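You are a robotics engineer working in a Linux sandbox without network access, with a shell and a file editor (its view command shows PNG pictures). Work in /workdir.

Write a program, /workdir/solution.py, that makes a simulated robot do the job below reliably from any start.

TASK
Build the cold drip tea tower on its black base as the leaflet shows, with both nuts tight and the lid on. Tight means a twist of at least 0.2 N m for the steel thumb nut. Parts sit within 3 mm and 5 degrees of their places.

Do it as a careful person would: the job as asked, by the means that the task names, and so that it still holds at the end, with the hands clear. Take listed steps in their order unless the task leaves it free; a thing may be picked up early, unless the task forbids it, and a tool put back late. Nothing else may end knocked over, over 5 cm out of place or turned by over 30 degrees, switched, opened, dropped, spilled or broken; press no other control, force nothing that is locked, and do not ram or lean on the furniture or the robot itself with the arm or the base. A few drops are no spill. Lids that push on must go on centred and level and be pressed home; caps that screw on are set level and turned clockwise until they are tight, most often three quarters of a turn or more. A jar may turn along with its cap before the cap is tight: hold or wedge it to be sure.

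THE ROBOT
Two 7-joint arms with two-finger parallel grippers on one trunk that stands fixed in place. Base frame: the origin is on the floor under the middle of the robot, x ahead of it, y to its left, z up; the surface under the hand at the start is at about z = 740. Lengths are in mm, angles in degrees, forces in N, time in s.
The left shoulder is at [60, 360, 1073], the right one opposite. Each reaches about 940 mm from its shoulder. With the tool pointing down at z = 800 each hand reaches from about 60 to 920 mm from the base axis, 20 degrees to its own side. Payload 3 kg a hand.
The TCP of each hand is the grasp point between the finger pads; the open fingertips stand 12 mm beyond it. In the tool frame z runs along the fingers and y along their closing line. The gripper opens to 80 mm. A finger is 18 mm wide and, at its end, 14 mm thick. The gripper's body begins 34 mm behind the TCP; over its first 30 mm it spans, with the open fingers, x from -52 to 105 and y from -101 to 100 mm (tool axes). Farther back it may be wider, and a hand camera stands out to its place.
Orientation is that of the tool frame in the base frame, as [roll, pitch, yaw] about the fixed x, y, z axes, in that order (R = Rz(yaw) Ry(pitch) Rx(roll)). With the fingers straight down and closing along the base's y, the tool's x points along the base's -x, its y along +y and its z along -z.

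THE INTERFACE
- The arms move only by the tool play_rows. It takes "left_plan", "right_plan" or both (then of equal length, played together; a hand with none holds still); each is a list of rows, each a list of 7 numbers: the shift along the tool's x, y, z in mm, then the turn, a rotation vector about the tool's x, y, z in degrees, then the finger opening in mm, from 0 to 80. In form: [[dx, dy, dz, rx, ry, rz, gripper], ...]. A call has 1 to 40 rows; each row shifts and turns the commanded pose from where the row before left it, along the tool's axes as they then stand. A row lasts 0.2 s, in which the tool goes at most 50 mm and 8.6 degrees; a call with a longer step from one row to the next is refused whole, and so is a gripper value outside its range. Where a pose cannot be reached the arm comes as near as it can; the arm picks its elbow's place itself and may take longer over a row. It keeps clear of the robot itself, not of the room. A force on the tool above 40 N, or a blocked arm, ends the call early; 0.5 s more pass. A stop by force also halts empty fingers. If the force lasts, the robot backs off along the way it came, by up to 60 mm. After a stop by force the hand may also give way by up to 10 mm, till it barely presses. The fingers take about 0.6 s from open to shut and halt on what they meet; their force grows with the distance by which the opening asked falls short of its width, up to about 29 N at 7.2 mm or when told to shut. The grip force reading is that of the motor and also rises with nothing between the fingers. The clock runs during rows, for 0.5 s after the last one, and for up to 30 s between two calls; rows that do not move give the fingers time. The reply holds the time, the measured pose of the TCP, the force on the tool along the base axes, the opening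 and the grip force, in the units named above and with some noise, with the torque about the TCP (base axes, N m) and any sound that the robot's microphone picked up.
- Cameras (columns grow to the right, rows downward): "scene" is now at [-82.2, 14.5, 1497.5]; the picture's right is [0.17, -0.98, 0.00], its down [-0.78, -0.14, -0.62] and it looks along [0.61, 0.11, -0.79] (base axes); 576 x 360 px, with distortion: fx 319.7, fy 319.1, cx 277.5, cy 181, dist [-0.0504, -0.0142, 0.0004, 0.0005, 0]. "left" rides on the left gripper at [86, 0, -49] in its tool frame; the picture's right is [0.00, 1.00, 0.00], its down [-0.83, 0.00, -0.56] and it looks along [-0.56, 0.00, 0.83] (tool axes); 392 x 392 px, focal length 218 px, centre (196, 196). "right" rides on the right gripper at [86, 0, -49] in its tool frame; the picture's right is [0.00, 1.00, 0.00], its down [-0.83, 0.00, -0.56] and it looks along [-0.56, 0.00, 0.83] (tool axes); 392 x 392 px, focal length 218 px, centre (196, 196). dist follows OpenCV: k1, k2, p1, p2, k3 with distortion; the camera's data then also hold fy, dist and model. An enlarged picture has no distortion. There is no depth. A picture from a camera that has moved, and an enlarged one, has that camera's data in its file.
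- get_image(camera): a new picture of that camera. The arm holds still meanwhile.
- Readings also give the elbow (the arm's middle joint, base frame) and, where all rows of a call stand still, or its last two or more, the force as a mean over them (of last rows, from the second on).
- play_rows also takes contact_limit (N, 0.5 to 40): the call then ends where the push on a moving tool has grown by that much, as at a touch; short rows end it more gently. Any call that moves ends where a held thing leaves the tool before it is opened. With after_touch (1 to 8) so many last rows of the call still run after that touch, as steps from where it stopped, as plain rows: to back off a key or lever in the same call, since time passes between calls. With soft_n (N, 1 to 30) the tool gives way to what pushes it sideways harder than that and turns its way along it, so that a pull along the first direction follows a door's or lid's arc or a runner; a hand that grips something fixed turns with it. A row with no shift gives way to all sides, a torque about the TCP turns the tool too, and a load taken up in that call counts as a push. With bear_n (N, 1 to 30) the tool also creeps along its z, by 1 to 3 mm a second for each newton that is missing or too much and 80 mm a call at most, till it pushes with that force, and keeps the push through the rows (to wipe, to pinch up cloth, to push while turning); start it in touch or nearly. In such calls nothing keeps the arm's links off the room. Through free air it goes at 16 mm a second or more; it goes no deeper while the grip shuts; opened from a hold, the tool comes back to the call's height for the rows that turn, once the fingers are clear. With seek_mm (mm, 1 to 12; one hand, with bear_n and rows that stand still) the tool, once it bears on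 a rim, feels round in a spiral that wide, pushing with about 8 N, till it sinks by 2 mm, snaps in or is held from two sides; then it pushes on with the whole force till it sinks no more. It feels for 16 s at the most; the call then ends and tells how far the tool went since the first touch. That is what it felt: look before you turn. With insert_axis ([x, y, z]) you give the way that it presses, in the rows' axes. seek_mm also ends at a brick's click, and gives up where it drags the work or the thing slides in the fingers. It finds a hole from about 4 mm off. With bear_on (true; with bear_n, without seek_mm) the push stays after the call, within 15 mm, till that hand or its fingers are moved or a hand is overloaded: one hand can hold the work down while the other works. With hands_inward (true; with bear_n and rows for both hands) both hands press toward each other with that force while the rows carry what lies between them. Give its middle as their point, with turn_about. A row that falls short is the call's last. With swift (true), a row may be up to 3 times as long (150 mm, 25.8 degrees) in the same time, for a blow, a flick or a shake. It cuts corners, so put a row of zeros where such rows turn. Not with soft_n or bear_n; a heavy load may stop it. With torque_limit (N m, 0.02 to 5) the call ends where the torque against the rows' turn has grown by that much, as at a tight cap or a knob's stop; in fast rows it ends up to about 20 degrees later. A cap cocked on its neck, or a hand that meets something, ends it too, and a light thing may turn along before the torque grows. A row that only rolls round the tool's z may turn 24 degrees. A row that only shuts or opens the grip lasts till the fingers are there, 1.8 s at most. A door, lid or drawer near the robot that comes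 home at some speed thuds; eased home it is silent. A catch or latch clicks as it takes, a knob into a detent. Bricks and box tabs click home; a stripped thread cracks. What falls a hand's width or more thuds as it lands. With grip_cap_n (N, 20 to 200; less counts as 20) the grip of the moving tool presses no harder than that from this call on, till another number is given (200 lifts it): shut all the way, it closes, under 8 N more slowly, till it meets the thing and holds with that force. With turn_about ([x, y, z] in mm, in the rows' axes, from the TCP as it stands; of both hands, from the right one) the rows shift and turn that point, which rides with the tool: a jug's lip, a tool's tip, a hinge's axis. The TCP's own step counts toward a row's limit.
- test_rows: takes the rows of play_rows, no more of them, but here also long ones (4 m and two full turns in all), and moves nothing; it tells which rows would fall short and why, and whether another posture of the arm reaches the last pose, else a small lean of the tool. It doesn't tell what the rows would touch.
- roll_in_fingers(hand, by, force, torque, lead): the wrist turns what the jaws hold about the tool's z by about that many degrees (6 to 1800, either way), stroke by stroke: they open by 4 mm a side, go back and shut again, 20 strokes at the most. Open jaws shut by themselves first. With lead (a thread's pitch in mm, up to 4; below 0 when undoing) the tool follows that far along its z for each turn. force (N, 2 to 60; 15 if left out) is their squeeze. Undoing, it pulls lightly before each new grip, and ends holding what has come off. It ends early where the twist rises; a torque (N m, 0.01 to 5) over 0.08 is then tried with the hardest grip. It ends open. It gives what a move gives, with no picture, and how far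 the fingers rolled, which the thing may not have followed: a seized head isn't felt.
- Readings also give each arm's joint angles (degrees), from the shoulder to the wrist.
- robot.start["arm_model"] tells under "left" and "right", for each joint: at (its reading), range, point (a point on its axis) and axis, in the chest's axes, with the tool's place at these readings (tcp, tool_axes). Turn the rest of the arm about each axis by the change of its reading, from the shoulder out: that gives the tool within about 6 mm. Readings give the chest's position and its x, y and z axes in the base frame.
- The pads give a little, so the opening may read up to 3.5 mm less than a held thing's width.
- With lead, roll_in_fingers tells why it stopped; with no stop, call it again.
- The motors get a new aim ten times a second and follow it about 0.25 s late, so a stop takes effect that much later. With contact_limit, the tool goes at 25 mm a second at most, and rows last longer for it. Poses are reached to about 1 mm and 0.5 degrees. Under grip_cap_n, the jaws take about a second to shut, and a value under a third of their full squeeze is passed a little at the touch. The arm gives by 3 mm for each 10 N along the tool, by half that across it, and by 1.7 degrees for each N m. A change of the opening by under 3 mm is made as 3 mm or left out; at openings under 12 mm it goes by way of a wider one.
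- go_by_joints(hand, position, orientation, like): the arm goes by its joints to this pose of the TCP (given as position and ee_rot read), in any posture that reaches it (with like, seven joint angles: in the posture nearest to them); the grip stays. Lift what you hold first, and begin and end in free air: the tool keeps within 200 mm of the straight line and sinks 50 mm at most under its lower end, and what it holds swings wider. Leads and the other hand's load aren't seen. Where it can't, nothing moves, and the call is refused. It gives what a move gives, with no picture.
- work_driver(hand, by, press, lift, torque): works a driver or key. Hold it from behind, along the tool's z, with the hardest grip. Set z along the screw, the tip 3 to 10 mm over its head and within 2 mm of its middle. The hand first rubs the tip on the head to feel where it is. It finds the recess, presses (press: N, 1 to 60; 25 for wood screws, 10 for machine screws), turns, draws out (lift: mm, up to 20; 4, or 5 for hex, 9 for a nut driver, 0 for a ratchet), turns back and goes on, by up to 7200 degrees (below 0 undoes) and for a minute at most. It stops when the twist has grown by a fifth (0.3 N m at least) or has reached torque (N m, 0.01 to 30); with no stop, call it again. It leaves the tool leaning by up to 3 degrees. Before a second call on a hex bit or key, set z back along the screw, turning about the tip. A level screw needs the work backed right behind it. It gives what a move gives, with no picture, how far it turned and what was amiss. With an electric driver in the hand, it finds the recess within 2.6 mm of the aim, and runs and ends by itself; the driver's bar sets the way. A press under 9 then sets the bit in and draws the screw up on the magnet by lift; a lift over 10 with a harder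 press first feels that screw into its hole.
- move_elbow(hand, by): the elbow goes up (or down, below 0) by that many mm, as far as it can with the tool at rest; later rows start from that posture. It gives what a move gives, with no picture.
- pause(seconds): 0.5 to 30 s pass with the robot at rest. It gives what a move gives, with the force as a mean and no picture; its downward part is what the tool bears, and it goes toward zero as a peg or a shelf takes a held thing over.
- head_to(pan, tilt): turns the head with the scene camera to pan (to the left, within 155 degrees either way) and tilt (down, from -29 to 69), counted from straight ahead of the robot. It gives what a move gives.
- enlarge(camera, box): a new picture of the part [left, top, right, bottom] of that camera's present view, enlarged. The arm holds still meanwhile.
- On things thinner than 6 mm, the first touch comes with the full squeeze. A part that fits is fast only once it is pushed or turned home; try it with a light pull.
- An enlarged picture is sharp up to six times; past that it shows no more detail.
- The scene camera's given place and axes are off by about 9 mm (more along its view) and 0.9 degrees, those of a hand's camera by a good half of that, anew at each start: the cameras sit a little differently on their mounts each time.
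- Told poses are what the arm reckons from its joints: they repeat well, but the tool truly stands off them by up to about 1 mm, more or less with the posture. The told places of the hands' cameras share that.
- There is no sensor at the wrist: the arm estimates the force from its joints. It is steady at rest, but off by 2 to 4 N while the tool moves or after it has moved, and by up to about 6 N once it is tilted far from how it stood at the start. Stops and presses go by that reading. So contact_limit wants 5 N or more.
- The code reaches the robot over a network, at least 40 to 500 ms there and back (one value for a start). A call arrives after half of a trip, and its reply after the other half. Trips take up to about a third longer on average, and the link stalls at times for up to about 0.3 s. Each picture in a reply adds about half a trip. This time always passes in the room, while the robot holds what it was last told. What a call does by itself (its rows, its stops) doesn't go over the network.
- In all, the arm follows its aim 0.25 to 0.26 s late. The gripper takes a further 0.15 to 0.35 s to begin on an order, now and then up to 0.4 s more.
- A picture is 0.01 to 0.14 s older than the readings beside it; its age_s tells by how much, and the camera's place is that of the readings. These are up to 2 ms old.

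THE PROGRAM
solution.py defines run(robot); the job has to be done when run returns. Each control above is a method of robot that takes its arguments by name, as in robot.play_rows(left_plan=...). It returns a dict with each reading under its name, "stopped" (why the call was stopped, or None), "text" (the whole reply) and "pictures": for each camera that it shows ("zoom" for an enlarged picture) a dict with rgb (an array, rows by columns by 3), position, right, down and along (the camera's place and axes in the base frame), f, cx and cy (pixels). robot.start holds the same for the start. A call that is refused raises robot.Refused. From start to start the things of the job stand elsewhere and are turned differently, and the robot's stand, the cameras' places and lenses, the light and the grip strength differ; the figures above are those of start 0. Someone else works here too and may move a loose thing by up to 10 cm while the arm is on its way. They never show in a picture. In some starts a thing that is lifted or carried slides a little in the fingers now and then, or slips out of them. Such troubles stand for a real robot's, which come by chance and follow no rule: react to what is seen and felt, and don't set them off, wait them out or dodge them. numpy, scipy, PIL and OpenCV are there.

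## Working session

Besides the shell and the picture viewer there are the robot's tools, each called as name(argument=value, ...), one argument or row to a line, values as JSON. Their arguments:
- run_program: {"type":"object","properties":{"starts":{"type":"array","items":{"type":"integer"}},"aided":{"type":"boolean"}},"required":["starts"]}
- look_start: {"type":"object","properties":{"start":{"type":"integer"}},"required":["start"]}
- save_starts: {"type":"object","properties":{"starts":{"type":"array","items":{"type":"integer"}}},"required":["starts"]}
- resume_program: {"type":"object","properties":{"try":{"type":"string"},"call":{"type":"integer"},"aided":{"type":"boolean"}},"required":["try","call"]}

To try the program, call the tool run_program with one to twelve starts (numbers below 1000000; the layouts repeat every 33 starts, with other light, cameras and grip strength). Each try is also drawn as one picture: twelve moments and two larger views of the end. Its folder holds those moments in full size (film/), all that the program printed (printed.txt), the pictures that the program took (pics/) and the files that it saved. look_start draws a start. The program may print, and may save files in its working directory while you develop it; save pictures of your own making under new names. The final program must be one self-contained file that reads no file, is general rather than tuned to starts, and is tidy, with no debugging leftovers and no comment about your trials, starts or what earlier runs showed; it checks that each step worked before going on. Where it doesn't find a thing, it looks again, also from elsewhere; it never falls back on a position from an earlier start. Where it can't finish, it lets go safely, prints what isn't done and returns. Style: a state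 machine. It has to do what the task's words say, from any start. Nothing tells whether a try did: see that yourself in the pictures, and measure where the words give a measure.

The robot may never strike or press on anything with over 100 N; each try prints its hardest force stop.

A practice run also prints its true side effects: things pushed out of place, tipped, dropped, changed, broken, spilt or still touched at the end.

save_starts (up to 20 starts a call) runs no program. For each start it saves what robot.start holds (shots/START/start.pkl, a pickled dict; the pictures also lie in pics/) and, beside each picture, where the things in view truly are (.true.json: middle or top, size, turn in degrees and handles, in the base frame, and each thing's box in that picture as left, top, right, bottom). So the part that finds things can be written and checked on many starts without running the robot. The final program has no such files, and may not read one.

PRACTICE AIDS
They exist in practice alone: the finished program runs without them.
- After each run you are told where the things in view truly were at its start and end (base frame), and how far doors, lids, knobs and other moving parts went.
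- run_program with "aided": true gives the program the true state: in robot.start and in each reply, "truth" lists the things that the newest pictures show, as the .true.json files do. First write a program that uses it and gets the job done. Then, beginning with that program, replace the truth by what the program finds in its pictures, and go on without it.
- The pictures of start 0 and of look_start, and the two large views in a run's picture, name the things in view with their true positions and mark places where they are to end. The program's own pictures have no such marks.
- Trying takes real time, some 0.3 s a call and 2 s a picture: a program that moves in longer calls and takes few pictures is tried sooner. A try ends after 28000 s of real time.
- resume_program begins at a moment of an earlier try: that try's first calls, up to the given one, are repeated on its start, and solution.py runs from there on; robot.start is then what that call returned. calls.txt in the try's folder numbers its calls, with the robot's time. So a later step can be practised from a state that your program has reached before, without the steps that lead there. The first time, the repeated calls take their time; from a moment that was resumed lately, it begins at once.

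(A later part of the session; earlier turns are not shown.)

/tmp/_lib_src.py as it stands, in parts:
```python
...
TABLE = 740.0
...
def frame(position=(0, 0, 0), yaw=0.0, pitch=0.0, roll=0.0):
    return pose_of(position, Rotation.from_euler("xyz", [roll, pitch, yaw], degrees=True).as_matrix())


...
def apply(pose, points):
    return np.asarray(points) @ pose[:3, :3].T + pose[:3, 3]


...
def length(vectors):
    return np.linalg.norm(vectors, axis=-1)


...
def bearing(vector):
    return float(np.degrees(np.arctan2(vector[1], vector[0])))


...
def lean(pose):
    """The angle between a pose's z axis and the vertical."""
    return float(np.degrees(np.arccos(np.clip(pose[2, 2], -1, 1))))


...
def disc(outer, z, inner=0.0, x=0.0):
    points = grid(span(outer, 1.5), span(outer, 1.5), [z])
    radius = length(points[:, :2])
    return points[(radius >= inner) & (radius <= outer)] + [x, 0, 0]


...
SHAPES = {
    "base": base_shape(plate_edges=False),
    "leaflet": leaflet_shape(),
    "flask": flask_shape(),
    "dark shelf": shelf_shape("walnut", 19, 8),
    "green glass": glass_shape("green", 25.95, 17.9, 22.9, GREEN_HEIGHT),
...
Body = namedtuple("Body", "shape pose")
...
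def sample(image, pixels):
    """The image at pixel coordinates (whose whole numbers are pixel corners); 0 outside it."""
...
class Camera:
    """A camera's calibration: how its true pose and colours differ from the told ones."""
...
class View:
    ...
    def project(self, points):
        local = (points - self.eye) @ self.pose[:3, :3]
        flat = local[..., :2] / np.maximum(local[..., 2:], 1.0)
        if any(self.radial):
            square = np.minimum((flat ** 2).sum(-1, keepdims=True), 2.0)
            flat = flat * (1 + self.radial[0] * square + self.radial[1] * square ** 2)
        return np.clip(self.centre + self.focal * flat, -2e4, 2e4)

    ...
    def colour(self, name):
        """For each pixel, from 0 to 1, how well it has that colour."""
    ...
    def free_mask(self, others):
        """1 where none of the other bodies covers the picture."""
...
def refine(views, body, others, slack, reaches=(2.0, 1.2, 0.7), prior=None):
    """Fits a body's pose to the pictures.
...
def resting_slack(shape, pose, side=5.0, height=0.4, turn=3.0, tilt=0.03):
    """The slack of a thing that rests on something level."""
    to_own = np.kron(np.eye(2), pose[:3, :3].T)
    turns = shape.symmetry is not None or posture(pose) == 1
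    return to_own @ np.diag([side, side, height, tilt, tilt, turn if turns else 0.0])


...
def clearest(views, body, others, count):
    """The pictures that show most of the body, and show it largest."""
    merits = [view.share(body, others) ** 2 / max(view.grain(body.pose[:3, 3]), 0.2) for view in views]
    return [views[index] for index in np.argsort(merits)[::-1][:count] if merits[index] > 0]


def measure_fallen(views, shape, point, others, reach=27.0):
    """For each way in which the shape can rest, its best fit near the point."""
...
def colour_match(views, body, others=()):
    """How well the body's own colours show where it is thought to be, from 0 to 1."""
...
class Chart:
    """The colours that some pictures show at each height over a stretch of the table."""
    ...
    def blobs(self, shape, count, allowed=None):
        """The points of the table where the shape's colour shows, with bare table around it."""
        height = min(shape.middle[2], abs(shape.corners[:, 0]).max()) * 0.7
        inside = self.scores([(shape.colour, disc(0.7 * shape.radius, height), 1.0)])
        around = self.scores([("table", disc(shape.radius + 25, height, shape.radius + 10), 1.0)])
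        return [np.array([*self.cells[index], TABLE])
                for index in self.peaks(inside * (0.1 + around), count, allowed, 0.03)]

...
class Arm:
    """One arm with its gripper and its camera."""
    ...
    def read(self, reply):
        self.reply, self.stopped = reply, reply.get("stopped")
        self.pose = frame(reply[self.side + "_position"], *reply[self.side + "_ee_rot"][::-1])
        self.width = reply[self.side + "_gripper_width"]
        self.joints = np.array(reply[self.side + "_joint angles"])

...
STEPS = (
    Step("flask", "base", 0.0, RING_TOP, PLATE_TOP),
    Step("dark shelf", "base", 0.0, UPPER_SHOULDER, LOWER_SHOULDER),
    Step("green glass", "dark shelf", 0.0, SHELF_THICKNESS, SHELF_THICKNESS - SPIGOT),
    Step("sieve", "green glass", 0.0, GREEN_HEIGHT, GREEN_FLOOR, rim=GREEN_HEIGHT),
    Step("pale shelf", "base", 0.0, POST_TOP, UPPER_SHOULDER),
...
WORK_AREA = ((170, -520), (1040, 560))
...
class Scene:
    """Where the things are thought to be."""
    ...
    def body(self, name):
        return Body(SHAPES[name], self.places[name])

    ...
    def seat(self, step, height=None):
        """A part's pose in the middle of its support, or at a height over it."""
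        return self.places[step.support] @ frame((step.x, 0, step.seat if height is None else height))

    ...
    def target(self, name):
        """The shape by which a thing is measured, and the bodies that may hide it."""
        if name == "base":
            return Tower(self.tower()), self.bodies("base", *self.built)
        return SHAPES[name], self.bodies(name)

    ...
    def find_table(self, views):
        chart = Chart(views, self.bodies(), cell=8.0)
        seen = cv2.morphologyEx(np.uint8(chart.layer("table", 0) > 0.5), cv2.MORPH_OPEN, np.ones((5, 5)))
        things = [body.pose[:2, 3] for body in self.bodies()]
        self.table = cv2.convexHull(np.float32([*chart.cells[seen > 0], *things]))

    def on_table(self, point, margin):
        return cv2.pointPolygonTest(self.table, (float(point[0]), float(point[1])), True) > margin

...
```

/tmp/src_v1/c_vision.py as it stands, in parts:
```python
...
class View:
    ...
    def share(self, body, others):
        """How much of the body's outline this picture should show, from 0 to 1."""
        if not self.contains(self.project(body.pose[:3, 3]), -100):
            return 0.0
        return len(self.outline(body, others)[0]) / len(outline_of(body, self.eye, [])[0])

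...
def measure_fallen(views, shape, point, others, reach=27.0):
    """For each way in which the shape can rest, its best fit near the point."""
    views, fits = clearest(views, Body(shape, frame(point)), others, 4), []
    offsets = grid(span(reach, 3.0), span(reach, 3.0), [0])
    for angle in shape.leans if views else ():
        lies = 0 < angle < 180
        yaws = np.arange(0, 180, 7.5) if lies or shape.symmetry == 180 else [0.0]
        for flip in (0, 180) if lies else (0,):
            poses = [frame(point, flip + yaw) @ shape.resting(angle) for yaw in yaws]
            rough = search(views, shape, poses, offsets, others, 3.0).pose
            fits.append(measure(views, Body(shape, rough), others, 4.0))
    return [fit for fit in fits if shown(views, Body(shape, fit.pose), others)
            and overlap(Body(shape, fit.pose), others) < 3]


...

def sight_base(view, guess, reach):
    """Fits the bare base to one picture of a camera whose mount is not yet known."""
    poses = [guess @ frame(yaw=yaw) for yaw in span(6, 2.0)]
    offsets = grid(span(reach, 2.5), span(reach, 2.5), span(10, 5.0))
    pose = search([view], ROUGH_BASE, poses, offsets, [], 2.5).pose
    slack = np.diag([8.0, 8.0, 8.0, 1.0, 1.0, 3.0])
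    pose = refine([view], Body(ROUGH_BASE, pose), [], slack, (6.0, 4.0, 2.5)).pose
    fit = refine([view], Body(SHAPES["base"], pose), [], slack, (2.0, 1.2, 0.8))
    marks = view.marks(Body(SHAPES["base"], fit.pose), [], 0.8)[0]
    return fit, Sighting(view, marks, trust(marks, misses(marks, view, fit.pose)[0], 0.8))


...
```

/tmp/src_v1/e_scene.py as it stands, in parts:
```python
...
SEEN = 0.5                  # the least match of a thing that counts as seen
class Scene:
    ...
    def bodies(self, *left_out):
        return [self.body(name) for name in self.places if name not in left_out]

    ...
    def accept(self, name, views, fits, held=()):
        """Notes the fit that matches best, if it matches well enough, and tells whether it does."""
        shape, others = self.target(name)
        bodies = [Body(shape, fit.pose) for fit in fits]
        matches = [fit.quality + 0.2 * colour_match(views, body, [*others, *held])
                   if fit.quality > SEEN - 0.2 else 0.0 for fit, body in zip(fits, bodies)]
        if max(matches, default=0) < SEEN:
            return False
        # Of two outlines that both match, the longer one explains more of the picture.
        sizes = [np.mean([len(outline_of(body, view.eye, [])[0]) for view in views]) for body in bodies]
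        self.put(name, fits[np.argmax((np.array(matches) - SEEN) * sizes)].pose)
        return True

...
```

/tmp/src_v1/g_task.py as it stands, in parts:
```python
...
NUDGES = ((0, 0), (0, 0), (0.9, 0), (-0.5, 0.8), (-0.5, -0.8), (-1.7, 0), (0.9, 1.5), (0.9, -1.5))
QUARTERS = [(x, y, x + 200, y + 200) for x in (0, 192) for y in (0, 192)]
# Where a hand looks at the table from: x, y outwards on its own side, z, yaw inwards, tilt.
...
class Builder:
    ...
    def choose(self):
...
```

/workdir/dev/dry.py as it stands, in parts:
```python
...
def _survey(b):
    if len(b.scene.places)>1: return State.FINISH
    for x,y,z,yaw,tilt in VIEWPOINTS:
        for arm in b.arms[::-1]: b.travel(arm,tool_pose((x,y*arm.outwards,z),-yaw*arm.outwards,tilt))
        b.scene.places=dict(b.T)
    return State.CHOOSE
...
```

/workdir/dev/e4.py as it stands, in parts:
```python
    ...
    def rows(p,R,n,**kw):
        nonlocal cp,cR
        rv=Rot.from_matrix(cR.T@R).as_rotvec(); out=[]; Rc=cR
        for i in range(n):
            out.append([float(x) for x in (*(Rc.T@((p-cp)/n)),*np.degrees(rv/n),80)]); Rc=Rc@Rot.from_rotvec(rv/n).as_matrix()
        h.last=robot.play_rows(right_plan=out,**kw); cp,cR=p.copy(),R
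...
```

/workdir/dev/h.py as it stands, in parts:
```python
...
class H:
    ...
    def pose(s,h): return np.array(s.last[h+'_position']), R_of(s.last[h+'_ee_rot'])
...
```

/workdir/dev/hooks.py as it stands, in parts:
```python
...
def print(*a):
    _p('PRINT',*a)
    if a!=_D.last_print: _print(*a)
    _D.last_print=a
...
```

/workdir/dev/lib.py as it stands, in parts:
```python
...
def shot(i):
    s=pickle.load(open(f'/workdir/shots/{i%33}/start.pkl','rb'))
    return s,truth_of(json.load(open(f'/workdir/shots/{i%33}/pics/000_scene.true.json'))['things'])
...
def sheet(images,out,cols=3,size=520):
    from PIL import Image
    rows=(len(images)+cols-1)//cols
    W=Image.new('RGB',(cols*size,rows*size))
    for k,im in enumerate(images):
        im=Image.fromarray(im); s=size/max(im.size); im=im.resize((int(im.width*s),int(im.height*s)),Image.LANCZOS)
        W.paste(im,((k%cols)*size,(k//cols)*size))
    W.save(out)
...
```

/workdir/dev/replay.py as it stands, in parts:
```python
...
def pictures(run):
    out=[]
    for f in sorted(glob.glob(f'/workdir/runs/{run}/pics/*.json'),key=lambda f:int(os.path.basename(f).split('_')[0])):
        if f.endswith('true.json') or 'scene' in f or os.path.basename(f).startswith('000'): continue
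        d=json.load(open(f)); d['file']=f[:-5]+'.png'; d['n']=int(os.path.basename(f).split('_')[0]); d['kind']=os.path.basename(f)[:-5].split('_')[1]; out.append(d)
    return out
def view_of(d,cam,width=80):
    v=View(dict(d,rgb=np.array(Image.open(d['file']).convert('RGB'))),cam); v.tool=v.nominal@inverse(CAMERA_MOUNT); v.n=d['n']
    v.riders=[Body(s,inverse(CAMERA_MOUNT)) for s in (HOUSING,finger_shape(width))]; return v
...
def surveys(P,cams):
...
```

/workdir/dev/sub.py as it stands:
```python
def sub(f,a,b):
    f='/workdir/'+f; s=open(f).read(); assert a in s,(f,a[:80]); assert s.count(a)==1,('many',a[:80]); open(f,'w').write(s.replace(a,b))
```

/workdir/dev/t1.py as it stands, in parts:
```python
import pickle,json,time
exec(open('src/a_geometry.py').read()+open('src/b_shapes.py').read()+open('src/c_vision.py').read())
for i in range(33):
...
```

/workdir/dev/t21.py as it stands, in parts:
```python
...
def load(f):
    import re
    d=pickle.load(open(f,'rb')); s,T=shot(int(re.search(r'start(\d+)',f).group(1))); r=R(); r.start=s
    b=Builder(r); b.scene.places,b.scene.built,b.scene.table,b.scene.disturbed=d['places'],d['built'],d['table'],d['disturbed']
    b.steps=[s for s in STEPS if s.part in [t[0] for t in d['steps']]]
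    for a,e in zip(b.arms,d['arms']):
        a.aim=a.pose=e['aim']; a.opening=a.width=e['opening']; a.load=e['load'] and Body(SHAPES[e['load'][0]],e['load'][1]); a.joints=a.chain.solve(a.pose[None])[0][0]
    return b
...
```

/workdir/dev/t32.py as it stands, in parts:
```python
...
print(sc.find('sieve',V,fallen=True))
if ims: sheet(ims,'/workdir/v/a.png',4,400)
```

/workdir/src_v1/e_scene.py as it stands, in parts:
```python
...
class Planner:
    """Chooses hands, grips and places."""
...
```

```bash
cd /workdir && export OMP_NUM_THREADS=1 && cat > dev/fallen_set.py <<'E'
"cases: (tag, name, views, places, built, true middle xy or None)"
exec(open('/workdir/dev/replay.py').read())
def dumps():
    for run,f,name,xy in (('014_start33','d055','sieve',(274,133)),('014_start33','d061','sieve',(274,133)),('014_start34','d135','second nut',(821,-119)),('014_start34','d141','second nut',(821,-119)),
        ('016_start37','d136','first nut',(502,33)),('016_start40','d111','second nut',(577,242)),('016_start40','d118','second nut',(577,242)),
        ('020_start51','d045','sieve',None),('020_start51','d058','sieve',None),('020_start51','d064','sieve',(598,-103)),('020_start51','d069','sieve',(598,-103)),('020_start51','d075','sieve',(598,-103)),
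        ('021_start70','d059','sieve',None),('021_start70','d071','sieve',None)):
        d=load(f'/workdir/runs/{run}/{f}_survey.pkl'); P=dict(d['places'])
        if xy is None: xy=apply(P[name],SHAPES[name].middle)[:2] if name in P else (598,-103)
        P.pop(name,None); yield f'{run[4:]}/{f}',name,d['views'],P,d['built'],np.array(xy,float)
    for run,k,name,lo,hi,xy in (('022_start77',3,'sieve',260,295,(358,44)),('022_start77',3,'sieve',260,365,(358,44)),('022_start77',3,'sieve',372,475,(358,44)),('022_start77',3,'sieve',550,585,None),
        ('022_start77',3,'sieve',602,705,None),('022_start77',3,'sieve',815,840,None),('022_start77',6,'second nut',1002,1035,None),('022_start77',6,'second nut',1094,1130,None),('022_start79',3,'sieve',394,495,(441,225))):
        n=int(run[-2:]); P=pictures(run); cams={k:Camera() for k in('left','right')}
        for s,m in pickle.load(open(f'/tmp/cams{n}.pkl','rb')).items(): cams[s].mount=m
        V=[view_of(d,cams[g[0]],60) for g in surveys(P,cams) if lo<=g[2][0]['n']<=hi for d in g[2]]
        sc=Scene(); sc.places=dict(shot(n)[1])
        if k==6: sc.places['first nut'],sc.places['second nut']=sc.places['second nut'],sc.places['first nut']
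        for st in STEPS[:k]: sc.places[st.part]=sc.seat(st); sc.built.append(st.part)
        del sc.places[name]; yield f'{run[4:]}/{lo}-{hi}',name,V,sc.places,sc.built,xy and np.array(xy,float)
E
cat > dev/t35.py <<'E'
exec(open('/workdir/dev/fallen_set.py').read())
def surround(views,body,others):
    shape=body.shape; pts=disc(shape.radius+14,0,shape.radius+2)+np.r_[apply(body.pose,shape.middle)[:2],TABLE]; t=w=0
    for v in views:
        px=v.project(pts); free=sample(v.free_mask([body,*others]),px); t+=(sample(v.colour('table'),px)*free).sum(); w+=free.sum()
    return t/max(w,1)
for i,(tag,name,V,P,built,xy) in enumerate(dumps()):
    if i%2!=int(sys.argv[1]): continue
    sc=Scene(); sc.places,sc.built=P,built; sc.find_table(V); shape,others=sc.target(name); chart=Chart(V,others,*WORK_AREA); rows=[]
    for k,pt in enumerate(chart.blobs(shape,10)):
        if not sc.on_table(pt,-10): continue
        for f in measure_fallen(V,shape,pt,others):
            if f.quality<0.28: continue
            b=Body(shape,f.pose); vs=clearest(V,b,others,4); mid=apply(f.pose,shape.middle)[:2]
            q2=[refine([v],b,others,resting_slack(shape,f.pose,1.0,0.4,0.5),(1.5,1.0,0.7)).quality for v in vs]
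            rows.append((f.quality,f"   {'T' if xy is not None and length(mid-xy)<14 else '?' if xy is None else 'f'} blob{k} {mid.round()} L{lean(f.pose):.0f} q {f.quality:.2f} q2 {np.mean(q2):.2f} max {max(q2):.2f} col {colour_match(V,b,others):.2f} sur {surround(vs,b,others):.2f}"))
    print(tag,name,len(V)); rows.sort(reverse=True); seen=set()
    for q,r in rows:
        key=r.split()[1]
        if key not in seen and len(seen)<4: print(r,flush=True); seen.add(key)
E
(timeout 560 python3 dev/t35.py 0 > /tmp/f0.txt 2>&1 & timeout 560 python3 dev/t35.py 1 > /tmp/f1.txt 2>&1; wait); cat /tmp/f0.txt /tmp/f1.txt
```

```text
start33/d055 sieve 8
   f blob3 [229. 165.] L106 q 0.57 q2 0.60 max 0.67 col 0.17 sur 0.56
   f blob5 [ 767. -196.] L106 q 0.37 q2 0.39 max 0.41 col 0.00 sur 0.41
   f blob9 [ 669. -217.] L106 q 0.31 q2 0.33 max 0.39 col 0.00 sur 0.19
   f blob8 [ 669. -217.] L106 q 0.31 q2 0.33 max 0.39 col 0.00 sur 0.19
start34/d135 second nut 8
   T blob1 [ 818. -125.] L47 q 0.78 q2 0.78 max 0.78 col 0.79 sur 0.99
   T blob0 [ 818. -125.] L47 q 0.78 q2 0.78 max 0.78 col 0.79 sur 0.99
   f blob4 [563. 493.] L47 q 0.46 q2 0.46 max 0.46 col 0.00 sur 0.51
   f blob2 [ 867. -346.] L90 q 0.45 q2 0.47 max 0.47 col 0.00 sur 0.40
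start37/d136 first nut 8
   T blob0 [502.  31.] L0 q 0.68 q2 0.69 max 0.79 col 0.90 sur 0.96
   f blob7 [205. 230.] L90 q 0.50 q2 0.54 max 0.60 col 0.00 sur 0.41
   f blob6 [ 432. -241.] L90 q 0.46 q2 0.44 max 0.45 col 0.00 sur 0.44
   f blob9 [ 497. -242.] L90 q 0.40 q2 0.43 max 0.48 col 0.00 sur 0.45
start40/d118 second nut 8
   f blob3 [ 998. -198.] L0 q 0.50 q2 0.45 max 0.52 col 0.00 sur 0.20
   f blob0 [565. 232.] L47 q 0.50 q2 0.22 max 0.48 col 0.17 sur 0.75
   f blob6 [ 995. -194.] L90 q 0.49 q2 0.46 max 0.54 col 0.00 sur 0.34
   f blob7 [ 765. -199.] L47 q 0.40 q2 0.36 max 0.49 col 0.00 sur 0.25
start51/d058 sieve 16
   T blob1 [ 597. -103.] L106 q 0.48 q2 0.50 max 0.65 col 0.23 sur 0.98
   T blob0 [ 597. -103.] L106 q 0.48 q2 0.50 max 0.65 col 0.23 sur 0.98
   T blob4 [ 597. -104.] L106 q 0.45 q2 0.50 max 0.66 col 0.24 sur 0.98
start51/d069 sieve 32
   T blob1 [ 597. -103.] L106 q 0.52 q2 0.53 max 0.65 col 0.20 sur 0.99
   T blob0 [ 597. -103.] L106 q 0.52 q2 0.53 max 0.65 col 0.20 sur 0.99
   T blob2 [ 597. -103.] L106 q 0.51 q2 0.52 max 0.64 col 0.20 sur 0.99
   f blob4 [ 966. -316.] L106 q 0.30 q2 0.30 max 0.36 col 0.00 sur 0.29
start70/d059 sieve 16
   T blob2 [ 664. -111.] L106 q 0.51 q2 0.53 max 0.78 col 0.26 sur 0.99
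   T blob0 [ 664. -111.] L106 q 0.51 q2 0.53 max 0.78 col 0.26 sur 0.99
   f blob5 [ 904. -255.] L0 q 0.31 q2 0.32 max 0.35 col 0.00 sur 0.36
   f blob8 [ 783. -256.] L106 q 0.29 q2 0.28 max 0.35 col 0.00 sur 0.47
start77/260-295 sieve 16
   T blob6 [346.  46.] L106 q 0.40 q2 0.44 max 0.48 col 0.28 sur 0.99
   T blob0 [346.  46.] L106 q 0.39 q2 0.44 max 0.50 col 0.28 sur 0.99
   f blob4 [346. 553.] L106 q 0.35 q2 0.32 max 0.32 col 0.00 sur 0.35
   f blob5 [997.  57.] L106 q 0.30 q2 0.32 max 0.32 col 0.00 sur 0.56
start77/372-475 sieve 40
   T blob3 [346.  47.] L106 q 0.41 q2 0.44 max 0.49 col 0.26 sur 0.98
   T blob0 [346.  47.] L106 q 0.41 q2 0.44 max 0.49 col 0.26 sur 0.98
start77/602-705 sieve 40
   ? blob1 [ 724. -246.] L106 q 0.52 q2 0.57 max 0.66 col 0.15 sur 0.78
start77/1002-1035 second nut 16
   ? blob0 [666. -99.] L180 q 0.58 q2 0.69 max 0.81 col 0.64 sur 0.99
   ? blob8 [258. 538.] L47 q 0.47 q2 0.45 max 0.45 col 0.00 sur 0.52
   ? blob9 [346. 542.] L0 q 0.43 q2 0.42 max 0.42 col 0.00 sur 0.44
   ? blob6 [1005.   90.] L90 q 0.40 q2 0.39 max 0.45 col 0.11 sur 0.43
start79/394-495 sieve 40
   f blob2 [930. 412.] L106 q 0.37 q2 0.28 max 0.37 col 0.00 sur 0.98
start33/d061 sieve 8
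   f blob3 [228. 165.] L106 q 0.47 q2 0.59 max 0.67 col 0.16 sur 0.56
start34/d141 second nut 8
   T blob1 [ 818. -125.] L47 q 0.81 q2 0.80 max 0.80 col 0.81 sur 0.99
   T blob0 [ 818. -125.] L47 q 0.81 q2 0.80 max 0.80 col 0.81 sur 0.99
   f blob3 [ 870. -350.] L0 q 0.48 q2 0.49 max 0.49 col 0.00 sur 0.25
   f blob6 [563. 493.] L47 q 0.45 q2 0.46 max 0.46 col 0.00 sur 0.51
start40/d111 second nut 8
   f blob0 [562. 237.] L90 q 0.48 q2 0.18 max 0.49 col 0.03 sur 0.71
   f blob2 [962. 188.] L0 q 0.40 q2 0.39 max 0.43 col 0.00 sur 0.68
   f blob8 [204. 431.] L0 q 0.35 q2 0.28 max 0.28 col 0.00 sur 0.39
   f blob1 [949. 172.] L47 q 0.32 q2 0.31 max 0.35 col 0.00 sur 0.83
start51/d045 sieve 16
   T blob1 [791. 128.] L106 q 0.47 q2 0.47 max 0.56 col 0.23 sur 0.99
   T blob9 [791. 128.] L106 q 0.44 q2 0.45 max 0.54 col 0.23 sur 0.99
   T blob0 [791. 128.] L106 q 0.43 q2 0.46 max 0.55 col 0.23 sur 0.99
start51/d064 sieve 24
   T blob1 [ 597. -104.] L106 q 0.52 q2 0.53 max 0.65 col 0.23 sur 0.99
   T blob0 [ 597. -104.] L106 q 0.52 q2 0.54 max 0.66 col 0.23 sur 0.99
   T blob2 [ 597. -103.] L106 q 0.51 q2 0.51 max 0.64 col 0.23 sur 0.99
start51/d075 sieve 40
   T blob1 [ 597. -103.] L106 q 0.48 q2 0.49 max 0.65 col 0.25 sur 0.98
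   T blob2 [ 597. -103.] L106 q 0.48 q2 0.49 max 0.65 col 0.25 sur 0.98
   T blob0 [ 597. -103.] L106 q 0.48 q2 0.49 max 0.65 col 0.25 sur 0.98
   f blob5 [ 966. -316.] L106 q 0.30 q2 0.30 max 0.36 col 0.00 sur 0.29
start70/d071 sieve 16
   T blob2 [642.  18.] L106 q 0.54 q2 0.54 max 0.67 col 0.26 sur 0.99
   T blob0 [642.  18.] L106 q 0.54 q2 0.54 max 0.67 col 0.26 sur 0.99
   f blob6 [ 453. -265.] L106 q 0.30 q2 0.30 max 0.59 col 0.00 sur 0.37
start77/260-365 sieve 40
   T blob3 [346.  46.] L106 q 0.37 q2 0.48 max 0.59 col 0.25 sur 0.98
   T blob0 [346.  46.] L106 q 0.37 q2 0.48 max 0.59 col 0.25 sur 0.98
start77/550-585 sieve 16
   ? blob1 [ 724. -247.] L106 q 0.48 q2 0.54 max 0.67 col 0.14 sur 0.82
   ? blob5 [352. 558.] L106 q 0.34 q2 0.34 max 0.34 col 0.00 sur 0.30
   ? blob4 [964.  74.] L106 q 0.30 q2 0.32 max 0.38 col 0.03 sur 0.82
   ? blob6 [998.  57.] L106 q 0.29 q2 0.30 max 0.31 col 0.00 sur 0.54
start77/815-840 sieve 12
   ? blob0 [479. -24.] L0 q 0.59 q2 0.75 max 0.79 col 0.93 sur 0.97
   ? blob2 [327. 554.] L106 q 0.36 q2 0.35 max 0.35 col 0.00 sur 0.34
   ? blob5 [ 839. -316.] L106 q 0.31 q2 0.32 max 0.38 col 0.00 sur 0.25
   ? blob1 [ 839. -316.] L106 q 0.31 q2 0.32 max 0.38 col 0.00 sur 0.25
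start77/1094-1130 second nut 16
   ? blob0 [ 334. -253.] L0 q 0.48 q2 0.40 max 0.48 col 0.38 sur 0.99
   ? blob7 [260. 541.] L0 q 0.47 q2 0.47 max 0.47 col 0.00 sur 0.46
   ? blob9 [202. 378.] L47 q 0.42 q2 0.43 max 0.43 col 0.00 sur 0.33
   ? blob6 [346. 541.] L0 q 0.42 q2 0.42 max 0.42 col 0.00 sur 0.44
```

```bash
cd /workdir && export OMP_NUM_THREADS=1 && python3 - <<'E'
exec(open('/workdir/dev/sub.py').read())
sub('src/c_vision.py','''def sight_base(view''','''def bareness(views, body, others):
    """From -1 to 1, how much of what shows around a body is bare table."""
    shape, total, seen = body.shape, 0.0, 0.0
    ring = disc(shape.radius + 14, TABLE, shape.radius + 2) + apply(body.pose, shape.middle) * [1, 1, 0]
    for view in clearest(views, body, others, 4):
        pixels = view.project(ring)
        free = sample(view.free_mask([body, *others]), pixels)
        total += ((2 * sample(view.colour("table"), pixels) - 1) * free).mean()
        seen += free.mean()
    return total / max(seen, 0.3)


def sight_base(view''')
sub('src/e_scene.py','''        matches = [fit.quality + 0.2 * colour_match(views, body, [*others, *held])
                   if fit.quality > SEEN - 0.2 else 0.0 for fit, body in zip(fits, bodies)]
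        if max(matches, default=0) < SEEN:
            return False
''','''        matches = np.array([fit.quality for fit in fits])
        for index in np.flatnonzero(matches > SEEN - 0.2):
            matches[index] += 0.2 * colour_match(views, bodies[index], [*others, *held])
            if shape.colour == "edge":      # steel mirrors the table, which blurs its outline
                matches[index] += 0.15 * bareness(views, bodies[index], [*others, *held])
        if matches.max(initial=0) < SEEN:
            return False
''')
sub('src/e_scene.py','np.argmax((np.array(matches) - SEEN) * sizes)','np.argmax((matches - SEEN) * sizes)')
sub('src/g_task.py','QUARTERS = [(x, y, x + 200, y + 200) for x in (0, 192) for y in (0, 192)]','QUARTERS = [(x, y, x + 220, y + 220) for x in (0, 172) for y in (0, 172)]')
E
cat > dev/t36.py <<'E'
exec(open('/workdir/dev/fallen_set.py').read())
tag,name,V,P,built,xy=list(dumps())[-1]
sc=Scene(); sc.places,sc.built=P,built; sc.find_table(V); shape,others=sc.target(name); chart=Chart(V,others,*WORK_AREA)
print([p[:2] for p in chart.blobs(shape,10)])
pt=np.r_[xy,TABLE]; vs=clearest(V,Body(shape,frame(pt)),others,4); print([v.n for v in vs])
_ov,_sh=overlap,shown
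overlap=lambda *a:0; shown=lambda *a:True
for f in measure_fallen(V,shape,pt,others):
    b=Body(shape,f.pose); print(apply(f.pose,shape.middle),lean(f.pose),bearing(f.pose[:3,2]),f.quality,colour_match(V,b,others),bareness(V,b,others),_ov(b,others),max(v.share(b,others) for v in V))
    if f.quality>0.4: best=f
sc.places[name]=best.pose; pickle.dump((sc.places,sc.built,sc.table),open(f'/tmp/case79.pkl','wb'))
class R: pass
r=R(); r.start=shot(79)[0]; arms=[Arm(r,'left'),Arm(r,'right')]; pl=Planner(sc,arms); pose=best.pose
try:
    pick,_=pl.choose(STEPS[3]); print(f'ok w{pick.grip.width:.0f} short {pick.grip.short} tilt {180-lean(pick.pose):.0f} skew {np.degrees(np.arcsin(abs(pick.pose[:3,1]@pose[:3,2]))):.0f} merit {pick.merit:.0f}')
except Trouble as e: print(e)
E
python3 dev/t36.py
```

```text
[array([978., 426.]), array([420., 210.]), array([948., 418.]), array([ 712., -390.]), array([942., -32.]), array([ 750., -390.]), array([1008.,  428.]), array([ 790., -386.]), array([ 682., -390.]), array([ 448., -394.])]
[404, 495, 449, 447]
[426.62 226.44 768.7 ] 0.0014339915674454631 92.37823951097691 0.22125214839139154 0.14823945 0.9375363 2.6029801766514993 0.8253968253968254
[439.35 225.48 753.77] 105.99616496075761 38.42522235879237 0.46558206733663937 0.262249 0.96183753 10.810913419234868 0.6679245283018868
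[428.22 209.61 753.95] 105.99969249401333 -71.43996415787714 0.21587556200693508 0.08919913 0.9756021 -2.2703900311612473 0.8468085106382979
ok w48 short 0 tilt 23 skew 22 merit 18
```

```bash
cd /workdir && export OMP_NUM_THREADS=1 && python3 - <<'E'
exec(open('/workdir/dev/sub.py').read())
sub('src/c_vision.py','and overlap(Body(shape, fit.pose), others) < 3]','and overlap(Body(shape, fit.pose), others) < shape.radius / 3]')
E
cat > dev/t37.py <<'E'
exec(open('/workdir/dev/replay.py').read())
run=sys.argv[1]; P=pictures(run); ims=[]
for d in P:
    if int(sys.argv[2])<=d['n']<=int(sys.argv[3]):
        im=np.array(Image.open(d['file']).convert('RGB')); cv2.putText(im,f"{d['n']} z{d['position'][2]:.0f}",(5,20),0,.6,(255,255,0),2); ims.append(im)
sheet(ims[:24],'/workdir/v/a.png',min(6,len(ims)),320)
E
python3 dev/t37.py 022_start77 518 601
```

```text
(no output)
```

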